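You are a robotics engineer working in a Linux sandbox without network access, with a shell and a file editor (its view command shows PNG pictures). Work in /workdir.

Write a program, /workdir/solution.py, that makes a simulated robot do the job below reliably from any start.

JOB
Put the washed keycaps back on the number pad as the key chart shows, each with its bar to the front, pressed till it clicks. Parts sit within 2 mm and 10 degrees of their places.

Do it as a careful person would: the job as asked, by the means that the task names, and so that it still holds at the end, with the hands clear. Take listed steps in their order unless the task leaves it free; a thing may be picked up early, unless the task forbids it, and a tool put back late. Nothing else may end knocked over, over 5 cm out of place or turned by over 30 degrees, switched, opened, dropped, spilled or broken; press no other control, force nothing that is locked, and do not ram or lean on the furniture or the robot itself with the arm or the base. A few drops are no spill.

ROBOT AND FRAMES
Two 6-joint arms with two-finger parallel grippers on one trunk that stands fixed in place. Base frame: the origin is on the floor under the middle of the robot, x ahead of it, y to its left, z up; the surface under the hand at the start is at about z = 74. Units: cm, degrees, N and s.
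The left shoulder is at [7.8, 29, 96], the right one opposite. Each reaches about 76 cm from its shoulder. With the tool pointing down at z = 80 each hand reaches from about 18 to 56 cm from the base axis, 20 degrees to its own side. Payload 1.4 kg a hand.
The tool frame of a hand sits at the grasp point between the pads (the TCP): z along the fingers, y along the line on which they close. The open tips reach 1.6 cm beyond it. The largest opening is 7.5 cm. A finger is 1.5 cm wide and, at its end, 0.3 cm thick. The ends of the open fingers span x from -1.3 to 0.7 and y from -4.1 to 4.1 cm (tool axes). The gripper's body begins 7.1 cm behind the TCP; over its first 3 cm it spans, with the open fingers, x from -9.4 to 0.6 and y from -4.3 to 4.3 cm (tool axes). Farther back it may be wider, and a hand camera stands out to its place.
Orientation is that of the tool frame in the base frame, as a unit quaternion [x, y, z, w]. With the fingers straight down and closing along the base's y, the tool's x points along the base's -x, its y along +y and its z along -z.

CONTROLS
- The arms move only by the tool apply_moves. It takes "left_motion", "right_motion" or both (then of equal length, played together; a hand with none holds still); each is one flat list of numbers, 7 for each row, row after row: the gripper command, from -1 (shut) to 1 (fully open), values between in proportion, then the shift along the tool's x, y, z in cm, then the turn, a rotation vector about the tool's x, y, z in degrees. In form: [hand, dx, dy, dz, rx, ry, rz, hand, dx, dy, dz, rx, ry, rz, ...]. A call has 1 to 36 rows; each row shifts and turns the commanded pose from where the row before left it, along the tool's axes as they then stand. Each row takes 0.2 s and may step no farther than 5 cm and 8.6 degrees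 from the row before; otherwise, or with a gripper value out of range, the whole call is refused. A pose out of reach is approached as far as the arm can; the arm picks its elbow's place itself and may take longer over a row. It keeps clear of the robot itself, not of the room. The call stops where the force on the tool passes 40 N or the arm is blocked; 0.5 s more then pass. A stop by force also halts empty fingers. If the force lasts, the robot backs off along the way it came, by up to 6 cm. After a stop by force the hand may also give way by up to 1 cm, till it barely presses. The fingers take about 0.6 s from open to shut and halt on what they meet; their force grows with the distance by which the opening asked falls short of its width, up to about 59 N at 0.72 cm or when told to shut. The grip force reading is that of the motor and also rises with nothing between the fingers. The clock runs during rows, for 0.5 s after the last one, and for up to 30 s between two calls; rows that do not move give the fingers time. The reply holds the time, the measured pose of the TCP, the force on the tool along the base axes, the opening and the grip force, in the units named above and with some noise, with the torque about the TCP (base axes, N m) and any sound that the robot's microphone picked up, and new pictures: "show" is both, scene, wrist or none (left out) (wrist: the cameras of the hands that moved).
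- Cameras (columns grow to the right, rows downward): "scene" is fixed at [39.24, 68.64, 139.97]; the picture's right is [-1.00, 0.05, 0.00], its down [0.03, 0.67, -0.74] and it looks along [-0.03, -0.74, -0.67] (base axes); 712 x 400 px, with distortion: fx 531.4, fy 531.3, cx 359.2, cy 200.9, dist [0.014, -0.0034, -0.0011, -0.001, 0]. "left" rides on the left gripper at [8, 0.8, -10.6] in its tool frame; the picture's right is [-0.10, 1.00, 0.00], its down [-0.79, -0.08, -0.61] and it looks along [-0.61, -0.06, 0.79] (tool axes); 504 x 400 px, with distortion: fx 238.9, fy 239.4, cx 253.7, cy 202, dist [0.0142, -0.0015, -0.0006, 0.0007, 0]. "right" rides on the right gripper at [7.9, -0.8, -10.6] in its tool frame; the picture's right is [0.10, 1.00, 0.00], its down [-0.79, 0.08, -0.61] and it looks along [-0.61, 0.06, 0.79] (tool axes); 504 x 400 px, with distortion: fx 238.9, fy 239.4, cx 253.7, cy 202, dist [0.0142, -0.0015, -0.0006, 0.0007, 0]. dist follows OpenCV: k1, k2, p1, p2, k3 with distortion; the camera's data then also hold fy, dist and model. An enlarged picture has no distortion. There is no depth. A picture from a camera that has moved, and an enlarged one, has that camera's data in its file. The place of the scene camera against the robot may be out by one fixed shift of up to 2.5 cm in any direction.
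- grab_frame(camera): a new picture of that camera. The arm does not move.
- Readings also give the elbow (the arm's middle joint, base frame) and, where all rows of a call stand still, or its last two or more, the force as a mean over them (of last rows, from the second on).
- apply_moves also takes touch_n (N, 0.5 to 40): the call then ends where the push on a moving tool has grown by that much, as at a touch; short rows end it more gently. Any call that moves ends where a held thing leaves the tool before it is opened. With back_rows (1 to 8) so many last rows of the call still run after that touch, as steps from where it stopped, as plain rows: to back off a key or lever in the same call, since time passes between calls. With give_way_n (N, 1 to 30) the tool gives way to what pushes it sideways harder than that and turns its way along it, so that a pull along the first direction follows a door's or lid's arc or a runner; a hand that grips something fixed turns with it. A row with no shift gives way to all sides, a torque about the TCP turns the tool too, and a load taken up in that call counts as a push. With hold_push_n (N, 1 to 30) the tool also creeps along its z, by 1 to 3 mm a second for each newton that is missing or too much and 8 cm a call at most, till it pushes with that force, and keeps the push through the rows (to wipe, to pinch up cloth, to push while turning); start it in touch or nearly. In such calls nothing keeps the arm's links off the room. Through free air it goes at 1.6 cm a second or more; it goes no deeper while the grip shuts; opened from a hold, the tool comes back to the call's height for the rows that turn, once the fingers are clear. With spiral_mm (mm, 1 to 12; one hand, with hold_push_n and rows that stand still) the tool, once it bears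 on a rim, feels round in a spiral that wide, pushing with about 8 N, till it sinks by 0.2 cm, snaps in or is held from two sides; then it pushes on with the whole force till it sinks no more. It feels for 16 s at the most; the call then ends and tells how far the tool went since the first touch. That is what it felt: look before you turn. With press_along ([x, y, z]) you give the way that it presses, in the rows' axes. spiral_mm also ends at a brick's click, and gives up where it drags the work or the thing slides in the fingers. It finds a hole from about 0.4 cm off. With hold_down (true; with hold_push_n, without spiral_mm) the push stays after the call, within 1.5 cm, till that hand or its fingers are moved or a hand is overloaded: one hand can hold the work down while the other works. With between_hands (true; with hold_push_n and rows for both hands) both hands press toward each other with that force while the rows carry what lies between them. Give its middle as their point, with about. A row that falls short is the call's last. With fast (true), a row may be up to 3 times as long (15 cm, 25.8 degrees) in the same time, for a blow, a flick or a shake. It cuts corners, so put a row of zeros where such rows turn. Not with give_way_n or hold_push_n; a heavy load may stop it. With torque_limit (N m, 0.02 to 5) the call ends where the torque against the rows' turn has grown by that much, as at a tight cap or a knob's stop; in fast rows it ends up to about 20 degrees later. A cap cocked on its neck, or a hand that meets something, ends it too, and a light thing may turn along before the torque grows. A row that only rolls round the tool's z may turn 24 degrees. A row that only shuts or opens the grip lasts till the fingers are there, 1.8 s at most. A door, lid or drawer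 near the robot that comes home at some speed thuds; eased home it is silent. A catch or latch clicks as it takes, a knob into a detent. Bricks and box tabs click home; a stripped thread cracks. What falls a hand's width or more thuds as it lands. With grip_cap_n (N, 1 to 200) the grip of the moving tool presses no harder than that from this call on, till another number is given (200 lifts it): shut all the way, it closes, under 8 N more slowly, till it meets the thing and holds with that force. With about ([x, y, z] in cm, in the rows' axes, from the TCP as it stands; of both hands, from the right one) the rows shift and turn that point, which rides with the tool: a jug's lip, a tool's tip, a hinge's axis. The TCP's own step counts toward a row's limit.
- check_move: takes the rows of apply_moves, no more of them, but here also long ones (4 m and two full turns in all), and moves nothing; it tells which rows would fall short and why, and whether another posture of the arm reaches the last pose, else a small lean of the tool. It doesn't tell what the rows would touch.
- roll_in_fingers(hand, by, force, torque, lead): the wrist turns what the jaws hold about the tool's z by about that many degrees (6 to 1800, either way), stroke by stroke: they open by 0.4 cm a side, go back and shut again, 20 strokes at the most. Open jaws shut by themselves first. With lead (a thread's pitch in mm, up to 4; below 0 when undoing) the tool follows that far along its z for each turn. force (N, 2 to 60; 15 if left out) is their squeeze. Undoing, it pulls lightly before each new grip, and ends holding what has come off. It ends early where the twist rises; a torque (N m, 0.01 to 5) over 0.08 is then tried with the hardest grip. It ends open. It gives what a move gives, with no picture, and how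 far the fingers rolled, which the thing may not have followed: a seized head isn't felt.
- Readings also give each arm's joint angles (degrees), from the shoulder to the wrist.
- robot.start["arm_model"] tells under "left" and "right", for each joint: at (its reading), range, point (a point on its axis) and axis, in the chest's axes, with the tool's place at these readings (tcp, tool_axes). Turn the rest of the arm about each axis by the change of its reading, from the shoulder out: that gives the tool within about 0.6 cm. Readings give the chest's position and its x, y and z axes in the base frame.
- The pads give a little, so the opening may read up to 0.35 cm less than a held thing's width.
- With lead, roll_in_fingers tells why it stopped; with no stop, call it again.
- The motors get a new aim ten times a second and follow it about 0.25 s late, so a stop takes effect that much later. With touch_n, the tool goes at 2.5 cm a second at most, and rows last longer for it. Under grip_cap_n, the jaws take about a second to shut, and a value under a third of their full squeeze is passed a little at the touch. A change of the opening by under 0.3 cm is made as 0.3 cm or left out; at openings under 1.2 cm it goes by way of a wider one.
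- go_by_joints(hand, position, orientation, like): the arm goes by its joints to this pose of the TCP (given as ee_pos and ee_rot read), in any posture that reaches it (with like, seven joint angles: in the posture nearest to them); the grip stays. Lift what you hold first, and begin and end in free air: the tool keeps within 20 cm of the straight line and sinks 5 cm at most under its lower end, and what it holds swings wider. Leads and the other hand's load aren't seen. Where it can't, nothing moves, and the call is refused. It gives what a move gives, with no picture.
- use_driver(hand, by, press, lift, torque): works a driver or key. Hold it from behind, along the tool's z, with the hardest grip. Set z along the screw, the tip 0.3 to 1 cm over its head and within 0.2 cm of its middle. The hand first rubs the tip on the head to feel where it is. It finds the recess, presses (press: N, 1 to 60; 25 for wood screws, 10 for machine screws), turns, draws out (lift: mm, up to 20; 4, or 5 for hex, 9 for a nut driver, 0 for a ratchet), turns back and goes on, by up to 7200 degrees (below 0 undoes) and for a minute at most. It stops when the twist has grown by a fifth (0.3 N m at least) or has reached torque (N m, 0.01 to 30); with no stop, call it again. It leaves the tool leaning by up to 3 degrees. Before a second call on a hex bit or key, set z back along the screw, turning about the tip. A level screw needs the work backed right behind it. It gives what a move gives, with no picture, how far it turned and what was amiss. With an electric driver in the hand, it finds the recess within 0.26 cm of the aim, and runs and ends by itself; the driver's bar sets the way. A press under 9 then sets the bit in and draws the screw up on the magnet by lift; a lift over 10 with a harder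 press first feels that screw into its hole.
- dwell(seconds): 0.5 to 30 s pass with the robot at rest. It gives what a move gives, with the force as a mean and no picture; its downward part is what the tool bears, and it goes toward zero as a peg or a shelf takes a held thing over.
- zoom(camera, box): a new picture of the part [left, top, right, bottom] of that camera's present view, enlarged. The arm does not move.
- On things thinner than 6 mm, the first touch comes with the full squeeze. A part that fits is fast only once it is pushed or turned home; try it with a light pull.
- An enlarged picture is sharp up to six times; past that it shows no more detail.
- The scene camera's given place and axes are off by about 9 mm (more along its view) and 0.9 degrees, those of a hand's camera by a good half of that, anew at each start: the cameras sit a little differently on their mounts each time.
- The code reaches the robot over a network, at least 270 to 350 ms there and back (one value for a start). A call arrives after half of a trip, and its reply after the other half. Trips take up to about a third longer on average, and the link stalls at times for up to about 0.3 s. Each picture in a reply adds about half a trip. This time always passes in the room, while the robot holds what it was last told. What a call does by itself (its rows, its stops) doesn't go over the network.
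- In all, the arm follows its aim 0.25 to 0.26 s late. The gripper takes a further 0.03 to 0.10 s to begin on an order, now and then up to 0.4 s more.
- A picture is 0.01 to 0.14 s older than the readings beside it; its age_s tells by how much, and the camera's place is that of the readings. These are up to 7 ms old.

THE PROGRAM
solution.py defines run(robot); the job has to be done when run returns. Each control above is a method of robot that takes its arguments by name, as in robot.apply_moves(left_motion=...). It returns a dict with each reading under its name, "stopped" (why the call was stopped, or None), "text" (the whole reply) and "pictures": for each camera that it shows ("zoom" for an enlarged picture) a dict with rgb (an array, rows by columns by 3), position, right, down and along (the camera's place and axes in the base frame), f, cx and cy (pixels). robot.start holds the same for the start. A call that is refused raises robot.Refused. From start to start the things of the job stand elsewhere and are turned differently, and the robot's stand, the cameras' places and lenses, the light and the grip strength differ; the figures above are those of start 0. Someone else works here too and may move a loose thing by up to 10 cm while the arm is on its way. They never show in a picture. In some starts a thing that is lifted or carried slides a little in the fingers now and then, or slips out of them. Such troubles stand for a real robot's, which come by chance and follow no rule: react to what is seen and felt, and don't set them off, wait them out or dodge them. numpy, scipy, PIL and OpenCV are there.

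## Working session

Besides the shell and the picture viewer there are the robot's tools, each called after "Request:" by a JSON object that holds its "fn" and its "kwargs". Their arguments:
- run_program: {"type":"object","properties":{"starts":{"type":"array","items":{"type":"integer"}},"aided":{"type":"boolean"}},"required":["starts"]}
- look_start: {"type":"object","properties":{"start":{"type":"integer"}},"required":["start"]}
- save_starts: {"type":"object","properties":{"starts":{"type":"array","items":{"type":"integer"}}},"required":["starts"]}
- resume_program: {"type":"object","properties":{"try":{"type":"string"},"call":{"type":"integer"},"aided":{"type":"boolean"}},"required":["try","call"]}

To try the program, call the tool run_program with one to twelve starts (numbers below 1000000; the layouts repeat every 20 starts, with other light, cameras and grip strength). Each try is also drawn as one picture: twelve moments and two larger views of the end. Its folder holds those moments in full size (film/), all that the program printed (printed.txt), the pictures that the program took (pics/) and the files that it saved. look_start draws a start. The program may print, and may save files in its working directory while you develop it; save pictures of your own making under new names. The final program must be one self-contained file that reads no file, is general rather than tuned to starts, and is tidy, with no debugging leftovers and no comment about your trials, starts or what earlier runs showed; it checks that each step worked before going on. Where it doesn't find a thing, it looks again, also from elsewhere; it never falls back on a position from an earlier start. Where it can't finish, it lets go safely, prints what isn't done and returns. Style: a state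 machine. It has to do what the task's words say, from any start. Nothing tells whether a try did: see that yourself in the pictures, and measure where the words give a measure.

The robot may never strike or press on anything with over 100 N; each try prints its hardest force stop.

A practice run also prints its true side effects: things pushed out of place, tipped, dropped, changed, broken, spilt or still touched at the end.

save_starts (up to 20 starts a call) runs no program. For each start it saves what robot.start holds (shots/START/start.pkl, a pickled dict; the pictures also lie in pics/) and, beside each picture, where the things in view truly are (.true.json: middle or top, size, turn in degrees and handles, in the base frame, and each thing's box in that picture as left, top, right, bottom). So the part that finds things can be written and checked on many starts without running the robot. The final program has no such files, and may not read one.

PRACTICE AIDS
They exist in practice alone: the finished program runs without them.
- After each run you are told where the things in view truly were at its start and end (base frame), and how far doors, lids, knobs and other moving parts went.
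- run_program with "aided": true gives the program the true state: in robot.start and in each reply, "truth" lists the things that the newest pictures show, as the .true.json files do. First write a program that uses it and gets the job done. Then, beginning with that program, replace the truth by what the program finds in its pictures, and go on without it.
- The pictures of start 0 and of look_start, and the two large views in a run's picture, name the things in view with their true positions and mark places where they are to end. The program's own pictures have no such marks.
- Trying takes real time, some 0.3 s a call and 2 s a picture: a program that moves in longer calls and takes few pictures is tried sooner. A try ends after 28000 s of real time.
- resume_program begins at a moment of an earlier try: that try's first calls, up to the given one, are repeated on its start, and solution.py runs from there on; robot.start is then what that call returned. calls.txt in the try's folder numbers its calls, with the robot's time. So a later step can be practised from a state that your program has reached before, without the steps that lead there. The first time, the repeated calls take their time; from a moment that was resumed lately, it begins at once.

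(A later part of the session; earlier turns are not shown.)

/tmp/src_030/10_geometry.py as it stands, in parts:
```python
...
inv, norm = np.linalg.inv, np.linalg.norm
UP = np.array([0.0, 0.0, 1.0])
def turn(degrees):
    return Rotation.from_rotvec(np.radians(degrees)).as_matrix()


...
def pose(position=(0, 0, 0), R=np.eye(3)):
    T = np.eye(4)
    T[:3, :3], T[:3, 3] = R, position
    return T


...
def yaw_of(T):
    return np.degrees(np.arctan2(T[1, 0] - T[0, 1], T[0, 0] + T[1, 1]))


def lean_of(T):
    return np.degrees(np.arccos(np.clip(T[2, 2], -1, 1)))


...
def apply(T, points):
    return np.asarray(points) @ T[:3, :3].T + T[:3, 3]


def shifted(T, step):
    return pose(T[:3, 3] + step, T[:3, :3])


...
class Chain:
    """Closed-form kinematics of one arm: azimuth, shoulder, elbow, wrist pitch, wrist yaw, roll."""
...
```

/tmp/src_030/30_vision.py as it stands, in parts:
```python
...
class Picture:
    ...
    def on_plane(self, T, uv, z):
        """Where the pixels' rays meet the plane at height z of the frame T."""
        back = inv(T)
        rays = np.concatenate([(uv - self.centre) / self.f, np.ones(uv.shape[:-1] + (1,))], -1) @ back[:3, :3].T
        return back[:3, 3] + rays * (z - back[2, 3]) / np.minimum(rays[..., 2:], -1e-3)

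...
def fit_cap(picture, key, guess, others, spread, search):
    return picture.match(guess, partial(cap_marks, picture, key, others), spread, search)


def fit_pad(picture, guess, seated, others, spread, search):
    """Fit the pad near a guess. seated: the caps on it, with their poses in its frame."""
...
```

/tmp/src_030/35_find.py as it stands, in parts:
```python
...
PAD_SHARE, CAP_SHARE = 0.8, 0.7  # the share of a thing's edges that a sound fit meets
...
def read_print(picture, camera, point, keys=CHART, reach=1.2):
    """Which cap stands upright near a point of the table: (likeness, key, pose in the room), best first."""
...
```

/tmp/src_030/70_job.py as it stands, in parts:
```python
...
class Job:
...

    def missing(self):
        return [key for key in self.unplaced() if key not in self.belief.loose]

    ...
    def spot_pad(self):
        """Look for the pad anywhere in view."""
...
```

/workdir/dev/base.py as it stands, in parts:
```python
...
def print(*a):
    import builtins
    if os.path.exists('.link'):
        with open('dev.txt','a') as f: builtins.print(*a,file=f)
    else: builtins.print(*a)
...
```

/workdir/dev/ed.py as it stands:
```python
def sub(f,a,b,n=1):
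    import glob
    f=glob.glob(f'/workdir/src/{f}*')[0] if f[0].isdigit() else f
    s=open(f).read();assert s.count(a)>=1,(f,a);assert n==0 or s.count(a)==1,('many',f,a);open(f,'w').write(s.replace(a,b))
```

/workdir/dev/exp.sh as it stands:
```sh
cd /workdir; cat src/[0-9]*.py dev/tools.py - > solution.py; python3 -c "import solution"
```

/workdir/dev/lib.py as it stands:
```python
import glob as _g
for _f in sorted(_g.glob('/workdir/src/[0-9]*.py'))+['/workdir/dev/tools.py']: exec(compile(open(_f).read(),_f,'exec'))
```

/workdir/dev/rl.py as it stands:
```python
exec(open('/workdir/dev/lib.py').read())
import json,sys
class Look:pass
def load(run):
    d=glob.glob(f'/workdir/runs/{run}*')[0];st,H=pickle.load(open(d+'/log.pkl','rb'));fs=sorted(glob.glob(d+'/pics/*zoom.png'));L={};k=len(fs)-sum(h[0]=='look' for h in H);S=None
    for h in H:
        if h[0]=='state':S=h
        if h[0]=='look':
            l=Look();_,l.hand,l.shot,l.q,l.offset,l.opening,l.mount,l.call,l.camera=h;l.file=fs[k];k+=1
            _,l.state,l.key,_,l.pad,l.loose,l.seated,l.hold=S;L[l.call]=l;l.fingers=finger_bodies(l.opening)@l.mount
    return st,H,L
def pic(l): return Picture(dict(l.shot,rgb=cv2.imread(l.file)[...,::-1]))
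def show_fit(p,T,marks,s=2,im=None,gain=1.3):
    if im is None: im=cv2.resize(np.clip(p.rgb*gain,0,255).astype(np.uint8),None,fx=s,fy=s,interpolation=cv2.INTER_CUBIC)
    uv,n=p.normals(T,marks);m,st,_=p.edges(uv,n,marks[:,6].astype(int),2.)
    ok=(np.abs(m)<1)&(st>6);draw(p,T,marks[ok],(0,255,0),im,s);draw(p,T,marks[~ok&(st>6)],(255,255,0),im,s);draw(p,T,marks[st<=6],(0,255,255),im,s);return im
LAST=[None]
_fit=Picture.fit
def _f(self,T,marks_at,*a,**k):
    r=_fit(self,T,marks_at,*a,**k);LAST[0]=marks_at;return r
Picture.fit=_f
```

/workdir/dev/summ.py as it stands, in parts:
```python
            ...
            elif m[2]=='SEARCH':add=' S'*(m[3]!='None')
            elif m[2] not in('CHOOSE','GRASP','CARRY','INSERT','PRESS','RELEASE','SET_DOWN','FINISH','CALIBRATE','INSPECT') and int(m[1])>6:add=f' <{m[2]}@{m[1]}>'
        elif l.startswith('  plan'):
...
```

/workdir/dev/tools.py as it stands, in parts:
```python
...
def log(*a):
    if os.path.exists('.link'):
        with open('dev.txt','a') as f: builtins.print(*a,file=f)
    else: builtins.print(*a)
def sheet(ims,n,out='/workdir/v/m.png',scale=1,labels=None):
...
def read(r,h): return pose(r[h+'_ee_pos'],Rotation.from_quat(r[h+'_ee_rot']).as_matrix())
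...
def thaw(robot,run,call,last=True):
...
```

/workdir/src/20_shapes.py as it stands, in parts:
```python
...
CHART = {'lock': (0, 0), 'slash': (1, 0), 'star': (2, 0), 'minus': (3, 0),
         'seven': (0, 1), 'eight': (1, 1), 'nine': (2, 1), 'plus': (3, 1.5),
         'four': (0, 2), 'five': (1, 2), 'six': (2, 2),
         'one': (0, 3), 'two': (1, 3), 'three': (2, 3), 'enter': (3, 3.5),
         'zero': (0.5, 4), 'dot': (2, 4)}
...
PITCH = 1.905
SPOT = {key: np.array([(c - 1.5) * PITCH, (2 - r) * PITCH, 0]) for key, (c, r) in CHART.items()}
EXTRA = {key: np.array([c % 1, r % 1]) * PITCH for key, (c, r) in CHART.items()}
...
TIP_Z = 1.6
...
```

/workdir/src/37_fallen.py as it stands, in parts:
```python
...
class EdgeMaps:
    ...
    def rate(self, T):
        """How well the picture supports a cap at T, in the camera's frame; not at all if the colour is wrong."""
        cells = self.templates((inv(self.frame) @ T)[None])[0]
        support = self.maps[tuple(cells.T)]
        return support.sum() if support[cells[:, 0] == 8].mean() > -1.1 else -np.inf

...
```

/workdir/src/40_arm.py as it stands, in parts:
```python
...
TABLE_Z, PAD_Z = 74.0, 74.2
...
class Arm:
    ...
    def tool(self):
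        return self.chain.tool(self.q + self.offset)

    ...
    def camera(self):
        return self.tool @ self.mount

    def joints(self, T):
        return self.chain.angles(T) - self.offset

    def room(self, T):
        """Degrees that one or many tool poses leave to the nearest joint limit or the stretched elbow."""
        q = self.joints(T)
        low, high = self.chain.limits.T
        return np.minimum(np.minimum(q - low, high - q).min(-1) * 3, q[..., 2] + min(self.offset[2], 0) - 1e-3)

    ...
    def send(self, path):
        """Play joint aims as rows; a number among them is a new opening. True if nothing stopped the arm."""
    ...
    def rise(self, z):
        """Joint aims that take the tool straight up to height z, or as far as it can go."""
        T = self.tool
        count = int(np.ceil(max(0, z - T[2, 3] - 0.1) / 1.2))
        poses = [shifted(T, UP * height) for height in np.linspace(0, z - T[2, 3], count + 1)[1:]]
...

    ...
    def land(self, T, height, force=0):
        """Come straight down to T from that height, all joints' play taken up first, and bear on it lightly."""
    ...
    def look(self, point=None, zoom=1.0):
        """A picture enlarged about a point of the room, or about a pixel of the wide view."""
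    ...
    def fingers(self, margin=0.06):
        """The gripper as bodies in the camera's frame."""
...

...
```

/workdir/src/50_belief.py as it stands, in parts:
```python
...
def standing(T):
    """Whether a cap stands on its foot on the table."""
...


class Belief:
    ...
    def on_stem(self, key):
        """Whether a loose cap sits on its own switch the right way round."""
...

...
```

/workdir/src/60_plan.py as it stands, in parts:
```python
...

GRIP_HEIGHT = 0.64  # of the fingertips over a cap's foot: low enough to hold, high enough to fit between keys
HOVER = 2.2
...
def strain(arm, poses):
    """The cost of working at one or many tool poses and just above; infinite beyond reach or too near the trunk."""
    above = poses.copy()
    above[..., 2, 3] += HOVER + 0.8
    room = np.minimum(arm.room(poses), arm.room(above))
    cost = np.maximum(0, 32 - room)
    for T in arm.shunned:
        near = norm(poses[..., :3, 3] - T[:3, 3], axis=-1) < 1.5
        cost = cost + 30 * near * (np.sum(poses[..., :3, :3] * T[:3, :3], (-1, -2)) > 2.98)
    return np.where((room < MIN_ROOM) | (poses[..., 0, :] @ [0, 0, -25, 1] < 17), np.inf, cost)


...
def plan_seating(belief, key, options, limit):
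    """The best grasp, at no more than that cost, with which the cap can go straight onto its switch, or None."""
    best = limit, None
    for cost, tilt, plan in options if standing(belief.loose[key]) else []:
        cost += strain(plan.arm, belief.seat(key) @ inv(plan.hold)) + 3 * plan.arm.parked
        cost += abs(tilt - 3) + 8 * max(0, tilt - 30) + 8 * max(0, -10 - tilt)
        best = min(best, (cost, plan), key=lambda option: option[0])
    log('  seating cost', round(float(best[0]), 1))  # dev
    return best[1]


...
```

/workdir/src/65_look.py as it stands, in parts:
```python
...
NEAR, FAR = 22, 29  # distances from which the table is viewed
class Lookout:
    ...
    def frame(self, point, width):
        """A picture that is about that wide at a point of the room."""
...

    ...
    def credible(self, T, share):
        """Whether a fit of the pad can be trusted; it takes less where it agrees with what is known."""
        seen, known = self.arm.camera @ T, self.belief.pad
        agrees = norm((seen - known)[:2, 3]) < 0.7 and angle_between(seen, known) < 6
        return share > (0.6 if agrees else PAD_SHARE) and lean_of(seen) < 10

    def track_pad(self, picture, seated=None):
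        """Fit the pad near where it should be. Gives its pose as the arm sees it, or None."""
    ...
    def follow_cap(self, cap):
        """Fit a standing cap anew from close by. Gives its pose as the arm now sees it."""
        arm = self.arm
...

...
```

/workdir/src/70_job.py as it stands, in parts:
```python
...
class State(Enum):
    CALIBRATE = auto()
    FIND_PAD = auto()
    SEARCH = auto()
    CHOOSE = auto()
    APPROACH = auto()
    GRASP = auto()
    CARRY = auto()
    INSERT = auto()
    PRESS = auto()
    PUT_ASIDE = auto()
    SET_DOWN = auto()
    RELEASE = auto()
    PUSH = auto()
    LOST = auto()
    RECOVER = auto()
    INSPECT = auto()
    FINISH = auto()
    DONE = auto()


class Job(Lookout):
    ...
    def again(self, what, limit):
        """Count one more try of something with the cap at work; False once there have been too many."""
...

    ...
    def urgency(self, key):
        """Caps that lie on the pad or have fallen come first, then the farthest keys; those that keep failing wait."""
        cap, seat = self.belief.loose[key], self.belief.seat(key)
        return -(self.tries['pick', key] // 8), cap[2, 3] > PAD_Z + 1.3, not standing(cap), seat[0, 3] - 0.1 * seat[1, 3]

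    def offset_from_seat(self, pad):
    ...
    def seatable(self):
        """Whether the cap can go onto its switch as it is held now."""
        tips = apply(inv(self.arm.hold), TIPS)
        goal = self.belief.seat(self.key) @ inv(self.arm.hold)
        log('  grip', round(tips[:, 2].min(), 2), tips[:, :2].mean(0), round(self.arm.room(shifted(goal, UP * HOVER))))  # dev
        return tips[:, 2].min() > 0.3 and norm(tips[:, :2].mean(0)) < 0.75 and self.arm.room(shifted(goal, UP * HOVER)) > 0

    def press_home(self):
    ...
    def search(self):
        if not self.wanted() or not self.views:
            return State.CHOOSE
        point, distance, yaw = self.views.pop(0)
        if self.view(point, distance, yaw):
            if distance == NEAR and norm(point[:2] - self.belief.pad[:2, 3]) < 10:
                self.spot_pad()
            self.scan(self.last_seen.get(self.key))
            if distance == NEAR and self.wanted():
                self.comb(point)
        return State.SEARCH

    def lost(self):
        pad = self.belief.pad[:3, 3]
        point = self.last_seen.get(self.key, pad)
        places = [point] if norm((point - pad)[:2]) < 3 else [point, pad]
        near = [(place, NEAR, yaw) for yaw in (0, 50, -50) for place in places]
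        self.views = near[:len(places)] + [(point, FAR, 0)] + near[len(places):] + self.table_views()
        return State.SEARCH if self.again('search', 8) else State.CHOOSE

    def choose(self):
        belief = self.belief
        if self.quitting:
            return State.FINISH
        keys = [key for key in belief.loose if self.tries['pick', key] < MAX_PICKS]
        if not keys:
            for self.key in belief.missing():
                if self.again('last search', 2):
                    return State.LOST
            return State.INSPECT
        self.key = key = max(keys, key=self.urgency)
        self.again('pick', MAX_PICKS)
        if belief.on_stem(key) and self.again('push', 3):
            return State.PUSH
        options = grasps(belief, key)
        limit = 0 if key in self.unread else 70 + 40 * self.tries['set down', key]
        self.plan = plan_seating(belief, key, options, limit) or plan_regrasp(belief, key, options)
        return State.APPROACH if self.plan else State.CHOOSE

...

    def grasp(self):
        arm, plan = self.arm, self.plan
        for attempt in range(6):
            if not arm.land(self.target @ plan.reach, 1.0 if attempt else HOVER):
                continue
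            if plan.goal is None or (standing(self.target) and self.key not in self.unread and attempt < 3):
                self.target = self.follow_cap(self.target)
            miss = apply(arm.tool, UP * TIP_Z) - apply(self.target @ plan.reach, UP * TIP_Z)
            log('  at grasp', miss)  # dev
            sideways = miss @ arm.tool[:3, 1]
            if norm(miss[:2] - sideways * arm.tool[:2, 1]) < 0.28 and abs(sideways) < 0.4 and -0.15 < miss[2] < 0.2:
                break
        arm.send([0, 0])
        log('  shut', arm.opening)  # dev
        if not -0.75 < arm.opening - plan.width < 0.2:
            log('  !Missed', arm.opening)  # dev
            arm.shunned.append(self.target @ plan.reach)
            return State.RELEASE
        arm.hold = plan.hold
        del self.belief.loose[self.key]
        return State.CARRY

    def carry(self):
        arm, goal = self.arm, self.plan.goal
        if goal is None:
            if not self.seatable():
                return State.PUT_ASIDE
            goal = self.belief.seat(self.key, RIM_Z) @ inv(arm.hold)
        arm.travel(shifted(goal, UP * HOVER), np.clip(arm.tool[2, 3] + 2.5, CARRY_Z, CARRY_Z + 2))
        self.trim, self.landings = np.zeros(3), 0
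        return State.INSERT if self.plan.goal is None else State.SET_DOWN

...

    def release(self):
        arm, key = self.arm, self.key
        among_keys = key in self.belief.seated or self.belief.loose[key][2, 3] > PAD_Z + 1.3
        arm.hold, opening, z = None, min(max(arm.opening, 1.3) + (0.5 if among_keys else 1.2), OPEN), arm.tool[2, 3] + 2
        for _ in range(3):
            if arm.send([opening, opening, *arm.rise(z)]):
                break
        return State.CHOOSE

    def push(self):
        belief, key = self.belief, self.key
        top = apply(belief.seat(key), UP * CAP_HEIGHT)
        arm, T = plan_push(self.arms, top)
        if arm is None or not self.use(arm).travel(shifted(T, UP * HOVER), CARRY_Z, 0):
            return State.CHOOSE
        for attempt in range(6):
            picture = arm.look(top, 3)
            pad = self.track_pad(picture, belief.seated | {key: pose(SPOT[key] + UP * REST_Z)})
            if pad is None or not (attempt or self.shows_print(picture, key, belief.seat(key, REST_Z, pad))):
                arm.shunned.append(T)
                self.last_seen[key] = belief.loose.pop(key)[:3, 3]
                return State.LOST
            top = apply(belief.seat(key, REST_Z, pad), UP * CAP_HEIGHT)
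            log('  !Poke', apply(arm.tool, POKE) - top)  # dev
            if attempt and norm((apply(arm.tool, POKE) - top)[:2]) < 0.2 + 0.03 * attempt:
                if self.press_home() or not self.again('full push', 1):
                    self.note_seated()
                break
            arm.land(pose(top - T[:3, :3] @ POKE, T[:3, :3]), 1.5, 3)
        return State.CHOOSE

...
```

Request:
{"fn": "resume_program", "kwargs": {"try": "032_start46", "call": 376}}

```text
start 46: the program ran to its end; ended at 894 s after 19 calls; force stops 0; side effects: none; picture: runs/033_start46/film.png
truly, at the start (base frame, cm): number pad middle [53.5, 15.0, 74.7], turned -90.0 degrees; lock keycap middle [52.9, 5.7, 74.5], turned 59.0 degrees; slash keycap middle [47.2, -12.2, 74.5], turned -45.0 degrees; star keycap middle [62.5, 21.1, 74.5], turned -139.0 degrees; minus keycap middle [36.6, 30.5, 74.5], turned -99.0 degrees; seven keycap middle [45.4, 1.2, 74.5], turned -174.0 degrees; eight keycap middle [54.4, 37.8, 74.5], turned -27.0 degrees; nine keycap middle [36.9, 5.1, 74.5], turned -92.0 degrees; plus keycap middle [37.0, 19.7, 74.5], turned -86.0 degrees; four keycap middle [64.3, 26.4, 74.5], turned -102.0 degrees; five keycap middle [48.8, -5.5, 74.5], turned -117.0 degrees; six keycap middle [49.6, -0.2, 74.5], turned -85.0 degrees; one keycap middle [61.4, 7.4, 74.5], turned 19.0 degrees; two keycap middle [61.4, 0.8, 74.5], turned -125.0 degrees; three keycap middle [70.3, 34.7, 74.5], turned -69.0 degrees; enter keycap middle [49.9, 26.2, 74.5], turned -108.0 degrees
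truly, at the end (base frame, cm): number pad middle [53.9, 15.5, 74.7], turned -91.0 degrees; lock keycap middle [57.8, 18.3, 76.3], turned -92.0 degrees; slash keycap middle [57.7, 16.4, 76.3], turned -89.0 degrees; star keycap middle [57.7, 14.5, 76.3], turned -92.0 degrees; minus keycap middle [57.7, 12.6, 76.3], turned -92.0 degrees; seven keycap middle [55.9, 18.3, 76.3], turned -91.0 degrees; eight keycap middle [55.8, 16.4, 76.3], turned -91.0 degrees; nine keycap middle [55.8, 14.5, 76.3], turned -92.0 degrees; plus keycap middle [54.8, 12.6, 76.3], turned -92.0 degrees; four keycap middle [64.3, 26.4, 74.5], turned -102.0 degrees; five keycap middle [48.8, -5.5, 74.5], turned -117.0 degrees; six keycap middle [53.9, 14.6, 76.3], turned -91.0 degrees; one keycap middle [61.4, 7.4, 74.5], turned 19.0 degrees; two keycap middle [61.4, 0.8, 74.5], turned -125.0 degrees; three keycap middle [70.3, 34.7, 74.5], turned -69.0 degrees; enter keycap middle [49.9, 26.2, 74.5], turned -108.0 degrees
```

```bash
cd /workdir; cat runs/033_start46/dev.txt | cut -c1-140 | tr '\n' ';'
```

```text
State.RELEASE six;open 1.54;ask 1.66 30 -> 1.71 0.5 ['stops so far: 2'];ask 0 30 -> 1.54 26.6 ['stops so far: 2'];ask 1.74 30 -> 1.71 0.1 ['stops so far: 2'];ask 0 30 -> 1.51 26.1 ['stops so far: 2'];ask 0 1 -> 1.57 5.2 ['stops so far: 2'];ask 0 30 -> 1.51 26.6 ['stops so far: 2'];ask 1.89 30 -> 1.91 0.1 ['stops so far: 2'];table 0.99 [53.68 15.56 74.34] 0.1 -90.7;stuck 0.99 [53.68 15.56 74.34] 0.1 -90.7;0 52;12 8;-12 74;12 8;-12 74;12 8;-12 74;0 52;table 0.99 [53.7  15.61 74.34] 0.1 -90.7;stuck 0.3 [52.98 15.63 74.9 ] 1.5 -88.8;0 52;12 8;-12 74;12 8;-12 74;12 8;-12 74;0 52;table 0.99 [53.73 15.65 74.33] 0.1 -90.6;stuck 0.99 [53.73 15.65 74.33] 0.1 -90.6;0 52;12 8;-12 74;12 8;-12 74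;12 8;-12 74;0 52;table 0.99 [53.68 15.6  74.34] 0.1 -90.6;stuck 0.28 [52.82 15.3  75.09] 1.7 -90.4;END 388 534;
```

```bash
cd /workdir; bash dev/exp.sh <<'E'
def experiment(robot):
    j,s=thaw(robot,'032_start46',376);a,b=j.arm,j.belief;a.hold=None;T=a.tool;rel=inv(T)@b.pad;log('open',a.opening)
    def check():
        p=a.look(apply(b.pad,SPOT[j.key]*.7+UP*2.5),2.7);R=[]
        for name,g in(('table',inv(a.camera)@b.pad),('stuck',inv(a.mount)@rel)):
            U,sh,_=fit_pad(p,g,b.seated,a.fingers(),[1,1,1,3,3,3],.8);U=a.camera@U;log(name,round(sh,2),U[:3,3],round(lean_of(U),1),round(yaw_of(U),1));R.append((sh,U))
        return max(R,key=lambda r:r[0])[1][2,3]>PAD_Z+.7
    o=a.opening
    a.send([o+.5,o+.5,*a.rise(T[2,3]+2)])
    for rep in range(4):
        if not check():break
        path=[]
        for k,ang in enumerate((0,10,-10,10,-10,10,-10,0)):
            U=shifted(T,UP*(0.1+0.05*k))@pose(UP*TIP_Z)@pose(R=turn([0,ang,0]))@pose(-UP*TIP_Z)
            if a.room(U)>0:path.append(a.joints(U))
        a.send(path);a.send(a.rise(T[2,3]+2))
E
```

```text
(no output)
```

Request:
{"fn": "resume_program", "kwargs": {"try": "032_start46", "call": 376}}

```text
start 46: the program ran to its end; ended at 861 s after 2 calls; force stops 0; side effects: kp plus is still touched; kp six is still touched; picture: runs/034_start46/film.png
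truly, at the start (base frame, cm): number pad middle [53.5, 15.0, 74.7], turned -90.0 degrees; lock keycap middle [52.9, 5.7, 74.5], turned 59.0 degrees; slash keycap middle [47.2, -12.2, 74.5], turned -45.0 degrees; star keycap middle [62.5, 21.1, 74.5], turned -139.0 degrees; minus keycap middle [36.6, 30.5, 74.5], turned -99.0 degrees; seven keycap middle [45.4, 1.2, 74.5], turned -174.0 degrees; eight keycap middle [54.4, 37.8, 74.5], turned -27.0 degrees; nine keycap middle [36.9, 5.1, 74.5], turned -92.0 degrees; plus keycap middle [37.0, 19.7, 74.5], turned -86.0 degrees; four keycap middle [64.3, 26.4, 74.5], turned -102.0 degrees; five keycap middle [48.8, -5.5, 74.5], turned -117.0 degrees; six keycap middle [49.6, -0.2, 74.5], turned -85.0 degrees; one keycap middle [61.4, 7.4, 74.5], turned 19.0 degrees; two keycap middle [61.4, 0.8, 74.5], turned -125.0 degrees; three keycap middle [70.3, 34.7, 74.5], turned -69.0 degrees; enter keycap middle [49.9, 26.2, 74.5], turned -108.0 degrees
truly, at the end (base frame, cm): number pad middle [53.3, 15.5, 74.9], turned -91.0 degrees; lock keycap middle [57.2, 18.3, 76.4], turned -91.0 degrees; slash keycap middle [57.2, 16.4, 76.4], turned -89.0 degrees; star keycap middle [57.1, 14.5, 76.5], turned -92.0 degrees; minus keycap middle [57.1, 12.6, 76.6], turned -92.0 degrees; seven keycap middle [55.3, 18.3, 76.4], turned -91.0 degrees; eight keycap middle [55.3, 16.4, 76.4], turned -91.0 degrees; nine keycap middle [55.2, 14.5, 76.5], turned -91.0 degrees; plus keycap middle [54.3, 12.6, 76.6], turned -91.0 degrees; four keycap middle [64.3, 26.4, 74.5], turned -102.0 degrees; five keycap middle [48.8, -5.5, 74.5], turned -117.0 degrees; six keycap middle [53.3, 14.6, 76.5], turned -91.0 degrees; one keycap middle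 [61.4, 7.4, 74.5], turned 19.0 degrees; two keycap middle [61.4, 0.8, 74.5], turned -125.0 degrees; three keycap middle [70.3, 34.7, 74.5], turned -69.0 degrees; enter keycap middle [49.9, 26.2, 74.5], turned -108.0 degrees
```

```bash
cd /workdir; cat runs/034_start46/dev.txt | cut -c1-140 | tr '\n' ';'; python3 - <<'E'
exec(open('/workdir/dev/rl.py').read())
st,H,L=load('032_start41')
cs=[c for c in L if 108<=c<=113 or 254<=c<=260 or c>=319][:18]
sheet([pic(L[c]).rgb*1.3 for c in cs],6,scale=.6,labels=[f'{c} {L[c].state} {L[c].key}' for c in cs])
E
```

```text
open 1.54;table 0.99 [53.14 15.52 74.57] 2.1 -90.2;stuck 0.99 [53.14 15.52 74.57] 2.1 -90.2;END 378 5;
```

View /workdir/v/m.png

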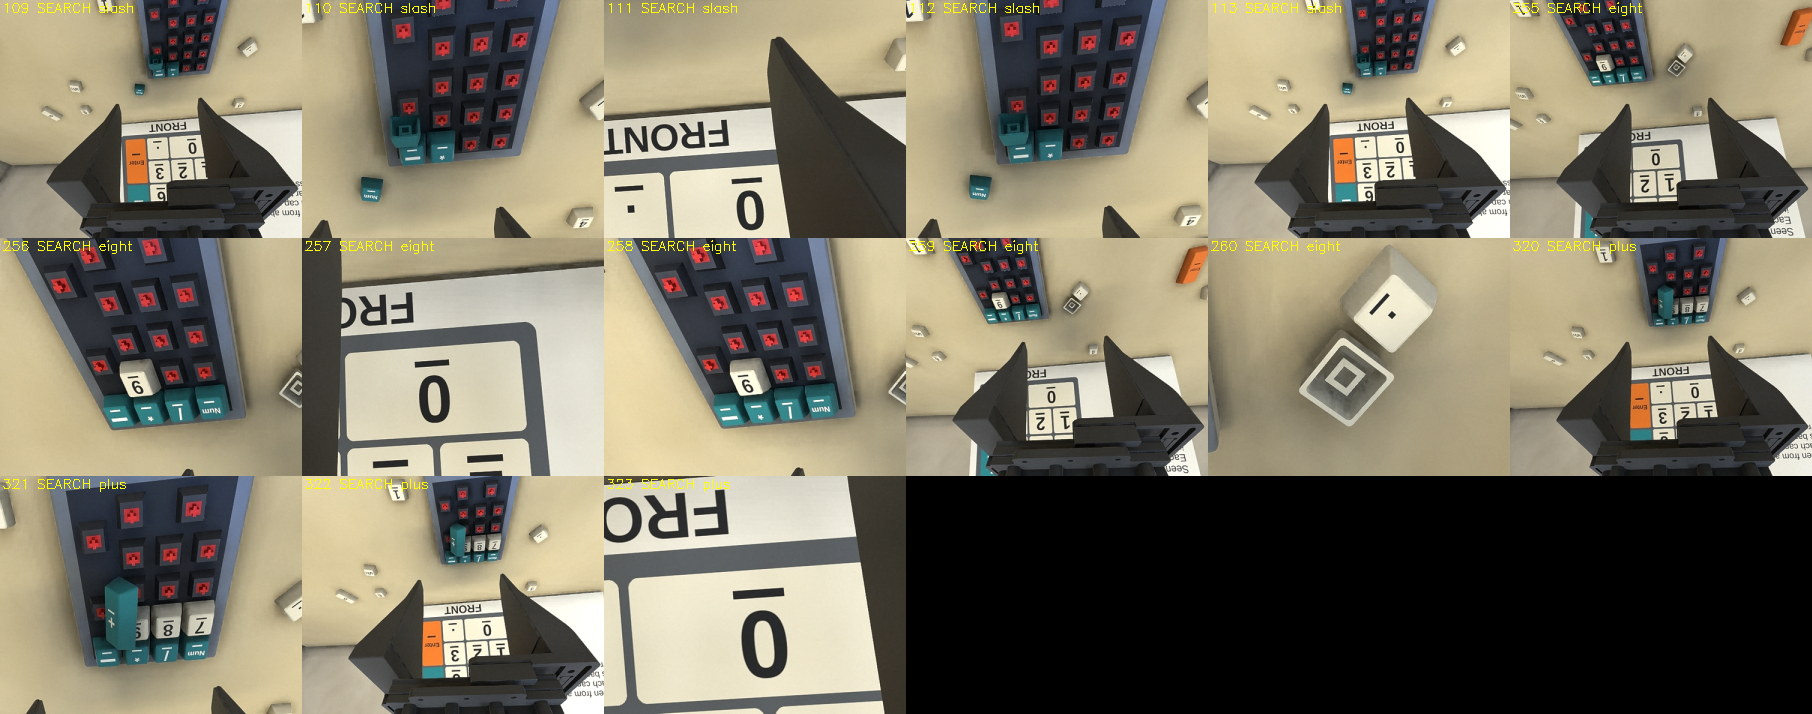

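```bash
cd /workdir; python3 - <<'E'
exec(open('/workdir/dev/lib.py').read())
for d in sorted(glob.glob('runs/03[12]*/log.pkl')):
    st,H=pickle.load(open(d,'rb'));C={h:Chain(st,h) for h in('left','right')};S=None;out=[];prev={}
    for h in H:
        if h[0]=='state':S=h;first=True
        if h[0]=='move':
            if S[1]=='RELEASE' and first and S[2] in S[6]:
                first=False;out.append((round(float(C[h[1]].tool(h[3])[2,3]-C[h[1]].tool(prev[h[1]])[2,3]),1),S[2]))
        if h[0] in('move','look'):prev[h[1]]=h[3]
    print(d,sorted(out))
E
bash dev/exp.sh <<'E'
def experiment(robot):
    j,s=thaw(robot,'032_start46',376);a,b=j.arm,j.belief;a.hold=None;T=a.tool;rel=inv(T)@b.pad;log('open',a.opening)
    def check():
        p=a.look(apply(b.pad,SPOT[j.key]*.7+UP*2.5),2.7)
        U,sh,_=fit_pad(p,inv(a.camera)@b.pad,b.seated,a.fingers(),[1,1,1,3,3,3],.8);U=a.camera@U;log('rose',round(a.tool[2,3]-T[2,3],2),round(sh,2),U[:3,3],round(lean_of(U),1),round(yaw_of(U),1))
        return a.tool[2,3]-T[2,3]<1.2
    o=a.opening
    a.send([o+.5,o+.5,*a.rise(T[2,3]+2)])
    for rep in range(4):
        if not check():break
        path=[]
        for k,ang in enumerate((10,-10,10,-10,10,-10,0)):
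            U=shifted(T,UP*1.2)@pose(UP*TIP_Z)@pose(R=turn([0,ang,0]))@pose(-UP*TIP_Z)
            if a.room(U)>0:path.append(a.joints(U))
        a.send(path);log('after rock',round(a.tool[2,3]-T[2,3],2));a.send(a.rise(T[2,3]+2))
E
```

```text
runs/031_start0/log.pkl [(0.5, 'dot'), (0.5, 'slash'), (1.3, 'five'), (1.4, 'plus'), (1.4, 'six'), (1.4, 'two'), (1.5, 'minus'), (1.5, 'one'), (1.6, 'nine'), (1.7, 'eight'), (1.7, 'enter'), (1.7, 'seven'), (1.9, 'four'), (2.1, 'lock'), (2.1, 'three')]
runs/031_start24/log.pkl [(1.2, 'plus'), (1.6, 'enter'), (1.6, 'seven'), (1.6, 'six'), (1.7, 'slash'), (1.7, 'star'), (1.8, 'eight'), (1.8, 'lock'), (1.8, 'three'), (1.8, 'zero'), (1.9, 'five'), (1.9, 'four'), (1.9, 'minus'), (1.9, 'nine'), (1.9, 'one'), (1.9, 'two'), (2.0, 'dot')]
runs/032_start41/log.pkl [(1.4, 'star'), (1.5, 'minus'), (1.5, 'slash'), (1.7, 'eight'), (1.7, 'lock'), (1.9, 'nine'), (2.0, 'seven')]
runs/032_start46/log.pkl [(0.2, 'five'), (0.4, 'six'), (0.6, 'four'), (1.4, 'nine'), (1.5, 'lock'), (1.5, 'minus'), (1.6, 'enter'), (1.6, 'plus'), (1.6, 'slash'), (1.7, 'seven'), (1.8, 'star'), (1.8, 'zero'), (1.9, 'eight'), (1.9, 'one'), (1.9, 'two'), (2.1, 'dot')]
```

Request:
{"fn": "resume_program", "kwargs": {"try": "032_start46", "call": 376}}

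```text
start 46: the program ran to its end; ended at 867 s after 5 calls; force stops 0; side effects: none; picture: runs/035_start46/film.png
truly, at the start (base frame, cm): number pad middle [53.5, 15.0, 74.7], turned -90.0 degrees; lock keycap middle [52.9, 5.7, 74.5], turned 59.0 degrees; slash keycap middle [47.2, -12.2, 74.5], turned -45.0 degrees; star keycap middle [62.5, 21.1, 74.5], turned -139.0 degrees; minus keycap middle [36.6, 30.5, 74.5], turned -99.0 degrees; seven keycap middle [45.4, 1.2, 74.5], turned -174.0 degrees; eight keycap middle [54.4, 37.8, 74.5], turned -27.0 degrees; nine keycap middle [36.9, 5.1, 74.5], turned -92.0 degrees; plus keycap middle [37.0, 19.7, 74.5], turned -86.0 degrees; four keycap middle [64.3, 26.4, 74.5], turned -102.0 degrees; five keycap middle [48.8, -5.5, 74.5], turned -117.0 degrees; six keycap middle [49.6, -0.2, 74.5], turned -85.0 degrees; one keycap middle [61.4, 7.4, 74.5], turned 19.0 degrees; two keycap middle [61.4, 0.8, 74.5], turned -125.0 degrees; three keycap middle [70.3, 34.7, 74.5], turned -69.0 degrees; enter keycap middle [49.9, 26.2, 74.5], turned -108.0 degrees
truly, at the end (base frame, cm): number pad middle [54.2, 14.9, 74.7], turned -89.0 degrees; lock keycap middle [57.9, 17.8, 76.3], turned -90.0 degrees; slash keycap middle [58.0, 15.9, 76.3], turned -87.0 degrees; star keycap middle [58.0, 14.0, 76.3], turned -90.0 degrees; minus keycap middle [58.0, 12.1, 76.3], turned -90.0 degrees; seven keycap middle [56.0, 17.8, 76.3], turned -89.0 degrees; eight keycap middle [56.1, 15.9, 76.3], turned -89.0 degrees; nine keycap middle [56.1, 14.0, 76.3], turned -89.0 degrees; plus keycap middle [55.2, 12.0, 76.3], turned -90.0 degrees; four keycap middle [64.3, 26.4, 74.5], turned -102.0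 degrees; five keycap middle [48.8, -5.5, 74.5], turned -117.0 degrees; six keycap middle [54.2, 13.9, 76.3], turned -89.0 degrees; one keycap middle [61.4, 7.4, 74.5], turned 19.0 degrees; two keycap middle [61.4, 0.8, 74.5], turned -125.0 degrees; three keycap middle [70.3, 34.7, 74.5], turned -69.0 degrees; enter keycap middle [49.9, 26.2, 74.5], turned -108.0 degrees
```

```bash
cd /workdir; cat runs/035_start46/dev.txt | cut -c1-140 | tr '\n' ';'
```

```text
open 1.54;rose 0.33 0.99 [53.24 15.52 74.55] 1.7 -90.4;after rock 1.8;rose 1.97 1.0 [53.94 14.97 74.28] 0.0 -88.4;END 381 10;
```

```bash
cd /workdir; for r in 032_start41 032_start46; do grep -B7 "PUT_ASIDE" runs/$r/dev.txt | grep "grip\|held\|PUT_\|INSERT \[\|MOVED\|miss" | cut -c1-150; done; sed -n '/^458 APP/,/^471 /p' runs/032_start46/dev.txt | grep "grip\|held\|INSERT \[\|MOVED\|miss" | cut -c1-150
```

```text
  grip 0.64 [0.   0.13] 26
  held [ 0.04 -0.21 -0.13  0.93 -4.29 -0.26] 1.0 1.46
    pad miss [-0.11  0.2  -0.17  0.44  0.11  0.08] offset [ 0.84  0.51 -0.9  -0.73 -2.04  0.7 ]
  grip 0.7 [0.02 0.35] 0
85 PUT_ASIDE star 90
    PAD MOVED [ 6.21 21.99 -0.61  7.09 -1.35 25.12]
    pad miss [ 0.    0.   -0.61  6.57 -2.84  0.  ] offset [-1.06 -0.18 -0.55  0.87  3.41  3.62]
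  grip 0.27 [-0.01  0.12] 48
454 PUT_ASIDE four 877
  grip 0.47 [-0.01 -0.1 ] 11
  held [0.   0.23 0.17 1.23 0.42 1.2 ] 1.0 1.57
    pad miss [ 0.23  0.15 -0.09  2.5  -1.2  -0.11] offset [-0.38  1.27 -2.08 -4.14  2.01  4.38]
  grip 0.47 [-0.01 -0.09] 0
471 PUT_ASIDE four 909
  grip 0.64 [-0.19 -0.  ] 30
  held [ 0.14 -0.    0.02 -0.83  4.98 -0.05] 1.0 1.51
    pad miss [-0.03  0.18 -0.23  2.04 -1.28 -0.22] offset [-0.49  1.16 -1.5  -4.19  1.93  4.4 ]
  grip 0.62 [-0.39 -0.01] 0
482 PUT_ASIDE four 927
  grip 0.41 [-0.04  0.23] 17
  held [-0.    0.05  0.18  5.71  2.92  0.25] 1.0 1.54
    pad miss [ 0.29  0.16  0.22  0.92 -1.26  0.22] offset [-0.65  0.4  -0.64 -5.7   2.2   5.5 ]
  grip 0.44 [-0.03  0.26] 0
495 PUT_ASIDE four 950
  grip 0.64 [ 0.28 -0.  ] 24
  held [ 0.22  0.    0.45  0.78 -4.18  0.01] 1.0 1.62
    pad miss [ 1.39  0.09  0.09 -1.71 -1.16  2.85] offset [ 1.22  0.68 -0.89 -0.23  1.94  2.84]
  grip 0.2 [0.1 0. ] 15
587 PUT_ASIDE one 1166
  grip 0.64 [-0.    0.06] 44
  held [ 0.01  0.15  0.44  0.29 -0.47 -0.37] 1.0 1.62
    pad miss [-0.38  0.06  0.29  0.58  0.94  0.04] offset [ 0.91  0.23 -0.41 -0.11 -1.53  6.23]
  grip 0.2 [-0.01 -0.08] 46
841 PUT_ASIDE five 1642
    cap four [36.08 -6.93 73.98] -105 miss [ 0.06 -0.18  0.27]
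    cap four [36.08 -6.89 74.  ] -105 miss [-0.01 -0.72  0.34]
    cap four [36.06 -6.88 74.  ] -105 miss [-0.01 -0.34  0.2 ]
  grip 0.64 [0.   0.13] 29
  held [-0.    0.22  0.15 -0.32  0.51  1.42] 1.0 1.57
    PAD MOVED [ 0.27  0.96 -0.66  6.33 -3.04 -0.69]
    pad miss [ 0.    0.   -0.66  6.35 -3.    0.  ] offset [-0.28  1.58 -2.6  -2.93  1.43  4.28]
  grip 0.47 [-0.01 -0.1 ] 11
  held [0.   0.23 0.17 1.23 0.42 1.2 ] 1.0 1.57
    pad miss [ 0.23  0.15 -0.09  2.5  -1.2  -0.11] offset [-0.38  1.27 -2.08 -4.14  2.01  4.38]
  grip 0.47 [-0.01 -0.09] 0
```

```bash
cd /workdir; python3 - <<'E'
exec(open('/workdir/dev/ed.py').read())
sub('37',"else -np.inf","else -99")
sub('50',"""    def missing(self):""","""    def flanks(self, key, hold):
        \"\"\"On how many of its two gripped sides a cap in its place has a seated neighbour.\"\"\"
        across, sides = np.argmax(np.abs(hold[1, :2])), set()
        for other in self.seated.keys() - {key}:
            step = SPOT[other] - SPOT[key]
            apart = (np.abs(step[:2]) - EXTRA[key] - EXTRA[other]) / PITCH
            if apart[across] < 1.1 and apart[1 - across] < 0.5:
                sides.add(step[across] > 0)
        return len(sides)

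    def missing(self):""")
sub('60',"GRIP_HEIGHT = 0.64","GRIP_HEIGHT = 0.72")
sub('60',"np.maximum(0, 32 - room)","np.maximum(0, 37 - room)")
sub('60',"8 * max(0, -10 - tilt)\n","8 * max(0, -10 - tilt) + 5 * belief.flanks(key, plan.hold) ** 2\n")
sub('70',"70 + 40 *","85 + 40 *")
sub('65',"""        return share > (0.6 if agrees else PAD_SHARE) and lean_of(seen) < 10
""","""        return share > (0.6 if agrees else PAD_SHARE) and lean_of(seen) < 10 and abs(seen[2, 3] - PAD_Z) < 3
""")
sub('70',"""            if distance == NEAR and norm(point[:2] - self.belief.pad[:2, 3]) < 10:
                self.spot_pad()
""","""            pad = self.belief.pad[:3, 3]
            if distance == NEAR and norm(point[:2] - pad[:2]) < 10 and self.track_pad(self.frame(pad, 21)) is None:
                self.spot_pad()
""")
sub('70',"""        \"\"\"Caps that lie on the pad or have fallen come first, then the farthest keys; those that keep failing wait.\"\"\"
        cap, seat = self.belief.loose[key], self.belief.seat(key)
        return -(self.tries['pick', key] // 8), cap[2, 3] > PAD_Z + 1.3, not standing(cap), seat[0, 3] - 0.1 * seat[1, 3]
""","""        \"\"\"Fallen caps come first, then the rows from the back, each from the right; caps that keep failing wait.\"\"\"
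        cap, (column, row) = self.belief.loose[key], CHART[key]
        return -(self.tries['pick', key] // 8), cap[2, 3] > PAD_Z + 1.3, not standing(cap), -row, column
""")
sub('70',"""        return tips[:, 2].min() > 0.3 and norm(tips[:, :2].mean(0)) < 0.75 and self.arm.room(shifted(goal, UP * HOVER)) > 0
""","""        fits = tips[:, 2].min() > (0.52 if self.belief.flanks(self.key, self.arm.hold) else 0.3)
        return fits and norm(tips[:, :2].mean(0)) < 0.75 and self.arm.room(shifted(goal, UP * HOVER)) > 0

    def fingers_in_place(self):
        \"\"\"Whether the open fingers are where they should shut.\"\"\"
        arm, exact = self.arm, self.plan.goal is None
        if standing(self.target) and self.key not in self.unread:
            self.target = self.follow_cap(self.target)
        miss = apply(arm.tool, UP * TIP_Z) - apply(self.target @ self.plan.reach, UP * TIP_Z)
        log('  at grasp', miss)  # dev
        sideways = miss @ arm.tool[:3, 1]
        astride = norm(miss[:2] - sideways * arm.tool[:2, 1]) < 0.28 and abs(sideways) < 0.4
        return astride and (-0.13 < miss[2] < 0.17 if exact else -0.3 < miss[2] < 0.2 + 0.15 * (not standing(self.target)))
""")
s=open('/workdir/src/70_job.py').read()
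a=s.index("    def grasp(self):");b=s.index("    def carry(self):")
s=s[:a]+'''    def grasp(self):
        arm, plan, lag = self.arm, self.plan, self.arm.lag.copy()
        for attempt in range(7 if plan.goal is None else 4):
            if arm.land(self.target @ plan.reach, 1.0 if attempt else HOVER) and self.fingers_in_place():
                break
        else:
            arm.lag = lag  # something is in the way, so these landings tell nothing about the joints
        arm.send([0, 0])
        log('  shut', arm.opening)  # dev
        taper = plan.width - arm.opening  # a cap narrows upward, so this tells how high it is gripped
        if not -0.2 < taper < 0.75:
            log('  !Missed', arm.opening)  # dev
            arm.shunned.append(self.target @ plan.reach)
            return State.RELEASE
        least = 0.295 if self.belief.flanks(self.key, plan.hold) else 0.22
        if plan.goal is None and not least < taper < 0.54 and self.again('grip', 4):
            log('  !Regrip', arm.opening)  # dev
            arm.send([plan.opening])
            return State.GRASP
        arm.hold = plan.hold
        del self.belief.loose[self.key]
        return State.CARRY

'''+s[b:]
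a=s.index("    def release(self):");b=s.index("    def push(self):")
s=s[:a]+'''    def release(self):
        arm, key, belief = self.arm, self.key, self.belief
        among_keys = key in belief.seated or belief.on_stem(key)
        spare = (0.5, 0.35, 0.17)[belief.flanks(key, self.plan.hold)] if among_keys else 1.2
        arm.hold, self.target, opening = None, arm.tool, max(arm.opening, 1.2) + spare
        for _ in range(3):
            if arm.send([opening, opening, *arm.rise(self.target[2, 3] + 2)]):
                break
        return State.FREE if among_keys else State.CHOOSE

    def free(self):
        """A finger that is caught between two keys keeps the hand from rising: rock it out."""
        arm = self.arm
        log('  rose', round(arm.tool[2, 3] - self.target[2, 3], 2))  # dev
        if arm.tool[2, 3] > self.target[2, 3] + 1.15:
            return State.CHOOSE
        if not self.again('free', 8):
            print('A finger is caught between the keys.')
            arm.send([arm.joints(self.target)])
            return State.DONE
        log('  !Rock')  # dev
        tip, spread = shifted(self.target, 1.2 * UP) @ pose(UP * TIP_Z), 8 + 2 * self.tries['free', self.key]
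        poses = [tip @ pose(R=turn([0, spread * side, 0])) @ pose(-UP * TIP_Z) for side in (1, -1, 1, -1, 1, -1, 0)]
        if self.tries['free', self.key] > 2:
            arm.send([0, 0, self.plan.width - 0.45 + 0.15 * (self.tries['free', self.key] % 3 + 1)])
        arm.send([arm.joints(T) for T in poses if arm.room(T) > 0])
        arm.send(arm.rise(self.target[2, 3] + 2.2))
        return State.FREE

'''+s[b:]
s=s.replace("    RELEASE = auto()\n","    RELEASE = auto()\n    FREE = auto()\n")
open('/workdir/src/70_job.py','w').write(s)
sub('/workdir/dev/summ.py',"'RELEASE','SET_DOWN'","'RELEASE','FREE','SET_DOWN'")
E
cat runs/02[7-9]*/dev.txt runs/03[12]*/dev.txt | grep "^  read" | awk '$3>0.72{printf "%.2f %s %s %s\n",$3-$5,$2,$3,$4}' | sort -n | head -24 | tr '\n' ';'; echo; cat runs/02[7-9]*/dev.txt runs/03[12]*/dev.txt | grep "^  read" | awk '{printf "%.2f\n",int($3*25)/25}' | sort -n | uniq -c | tr '\n' ';'
```

```text
0.00 nine 0.77 zero;0.01 eight 0.73 nine;0.01 minus 0.75 slash;0.01 nine 0.77 zero;0.01 star 0.73 minus;0.02 five 0.91 six;0.02 five 0.91 six;0.02 four 0.73 slash;0.02 slash 0.76 minus;0.03 eight 0.73 nine;0.03 five 0.79 zero;0.03 minus 0.78 slash;0.03 nine 0.93 six;0.03 nine 0.94 six;0.03 six 0.94 nine;0.04 minus 0.75 slash;0.04 nine 0.94 six;0.04 nine 0.95 six;0.04 six 0.94 nine;0.04 six 0.94 nine;0.04 six 0.95 nine;0.04 slash 0.77 minus;0.04 zero 0.9 nine;0.05 eight 0.92 six;
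      3 0.56;     39 0.60;     55 0.64;     36 0.68;      7 0.72;      8 0.76;      1 0.80;      6 0.84;     12 0.88;    149 0.92;    102 0.96;
```

```bash
cd /workdir; cat > dev/t_read.py <<'E'
exec(open('/workdir/dev/rl.py').read())
R=[]
for run in sys.argv[1:]:
    st,H,L=load(run)
    for c,l in L.items():
        if l.state not in('APPROACH','SEARCH','FIND_PAD') or l.shot['f']<700:continue
        p=pic(l);pt=p.on_plane(inv(l.camera),(p.size/2)[None].astype(float),TABLE_Z+.6)[0]
        rs=read_print(p,l.camera,pt,reach=1.5)
        if rs[0][0]<.76:continue
        out=[]
        for lk,k,g in rs[:3]:
            T,sh,_=fit_cap(p,k,inv(l.camera)@g,l.fingers,[1,1,1,3,3,8],.1);out.append((round(float(lk),2),round(float(sh),2),k))
        s=sorted(out,key=lambda o:-o[0]-o[1]);R.append((round(s[0][0]+s[0][1]-s[1][0]-s[1][1],2),run,c,l.state[:2],out))
for r in sorted(R)[:9]:print(*r)
print(len(R),'changed',sum(max(r[4],key=lambda o:o[0]+o[1])!=r[4][0] for r in R),'lowest shares',sorted((r[4][0][1],r[4][0][0]) for r in R)[:8])
E
(python3 dev/t_read.py 027_start20 027_start25 032_start41 > /tmp/a.txt 2>&1 &); python3 dev/t_read.py 031_start0 031_start24 032_start46; sleep 3; cat /tmp/a.txt
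```

```text
0.01 032_start46 440 AP [(0.92, 0.87, 'slash'), (0.8, 0.22, 'minus'), (0.8, 1.0, 'star')]
0.02 031_start24 271 AP [(0.93, 0.76, 'zero'), (0.85, 0.82, 'nine'), (0.84, 0.82, 'six')]
0.08 032_start46 422 SE [(0.93, 0.9, 'slash'), (0.83, 0.92, 'lock'), (0.77, 0.67, 'minus')]
0.08 032_start46 435 SE [(0.92, 0.83, 'slash'), (0.82, 0.85, 'lock'), (0.77, 0.56, 'minus')]
0.1 032_start46 241 SE [(0.92, 0.9, 'zero'), (0.87, 0.84, 'six'), (0.87, 0.85, 'nine')]
0.11 031_start24 13 FI [(0.96, 1.0, 'six'), (0.92, 0.93, 'nine'), (0.9, 0.7, 'eight')]
0.11 032_start46 412 SE [(0.95, 0.81, 'slash'), (0.87, 1.0, 'lock'), (0.77, 0.63, 'minus')]
0.11 032_start46 665 AP [(0.94, 0.82, 'zero'), (0.85, 0.79, 'nine'), (0.84, 0.81, 'six')]
0.11 032_start46 702 AP [(0.95, 0.86, 'zero'), (0.87, 0.83, 'nine'), (0.86, 0.84, 'six')]
161 changed 4 lowest shares [(0.27, 0.78), (0.44, 0.76), (0.57, 0.8), (0.68, 0.78), (0.69, 0.78), (0.7, 0.8), (0.71, 0.78), (0.76, 0.93)]
0.05 032_start41 265 SE [(0.77, 0.51, 'slash'), (0.73, 0.6, 'minus'), (0.68, 0.29, 'lock')]
0.06 027_start25 50 AP [(0.9, 0.86, 'zero'), (0.86, 0.84, 'nine'), (0.86, 0.82, 'six')]
0.09 027_start20 310 AP [(0.95, 0.88, 'zero'), (0.88, 0.86, 'six'), (0.87, 0.86, 'nine')]
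0.13 027_start20 19 FI [(0.95, 0.9, 'zero'), (0.88, 0.84, 'nine'), (0.88, 0.8, 'six')]
0.14 032_start41 27 FI [(0.92, 1.0, 'six'), (0.88, 0.9, 'nine'), (0.86, 0.84, 'eight')]
0.17 032_start41 37 SE [(0.94, 1.0, 'nine'), (0.89, 0.88, 'six'), (0.85, 0.67, 'zero')]
0.18 027_start25 17 FI [(0.95, 0.92, 'zero'), (0.86, 0.83, 'nine'), (0.86, 0.8, 'six')]
0.18 027_start25 34 SE [(0.94, 1.0, 'nine'), (0.91, 0.85, 'six'), (0.86, 0.68, 'zero')]
0.18 032_start41 233 AP [(0.94, 1.0, 'nine'), (0.89, 0.87, 'six'), (0.86, 0.76, 'zero')]
108 changed 1 lowest shares [(0.51, 0.77), (0.85, 0.95), (0.86, 0.9), (0.88, 0.95), (0.9, 0.95), (0.92, 0.95), (0.99, 0.96), (1.0, 0.86)]
```

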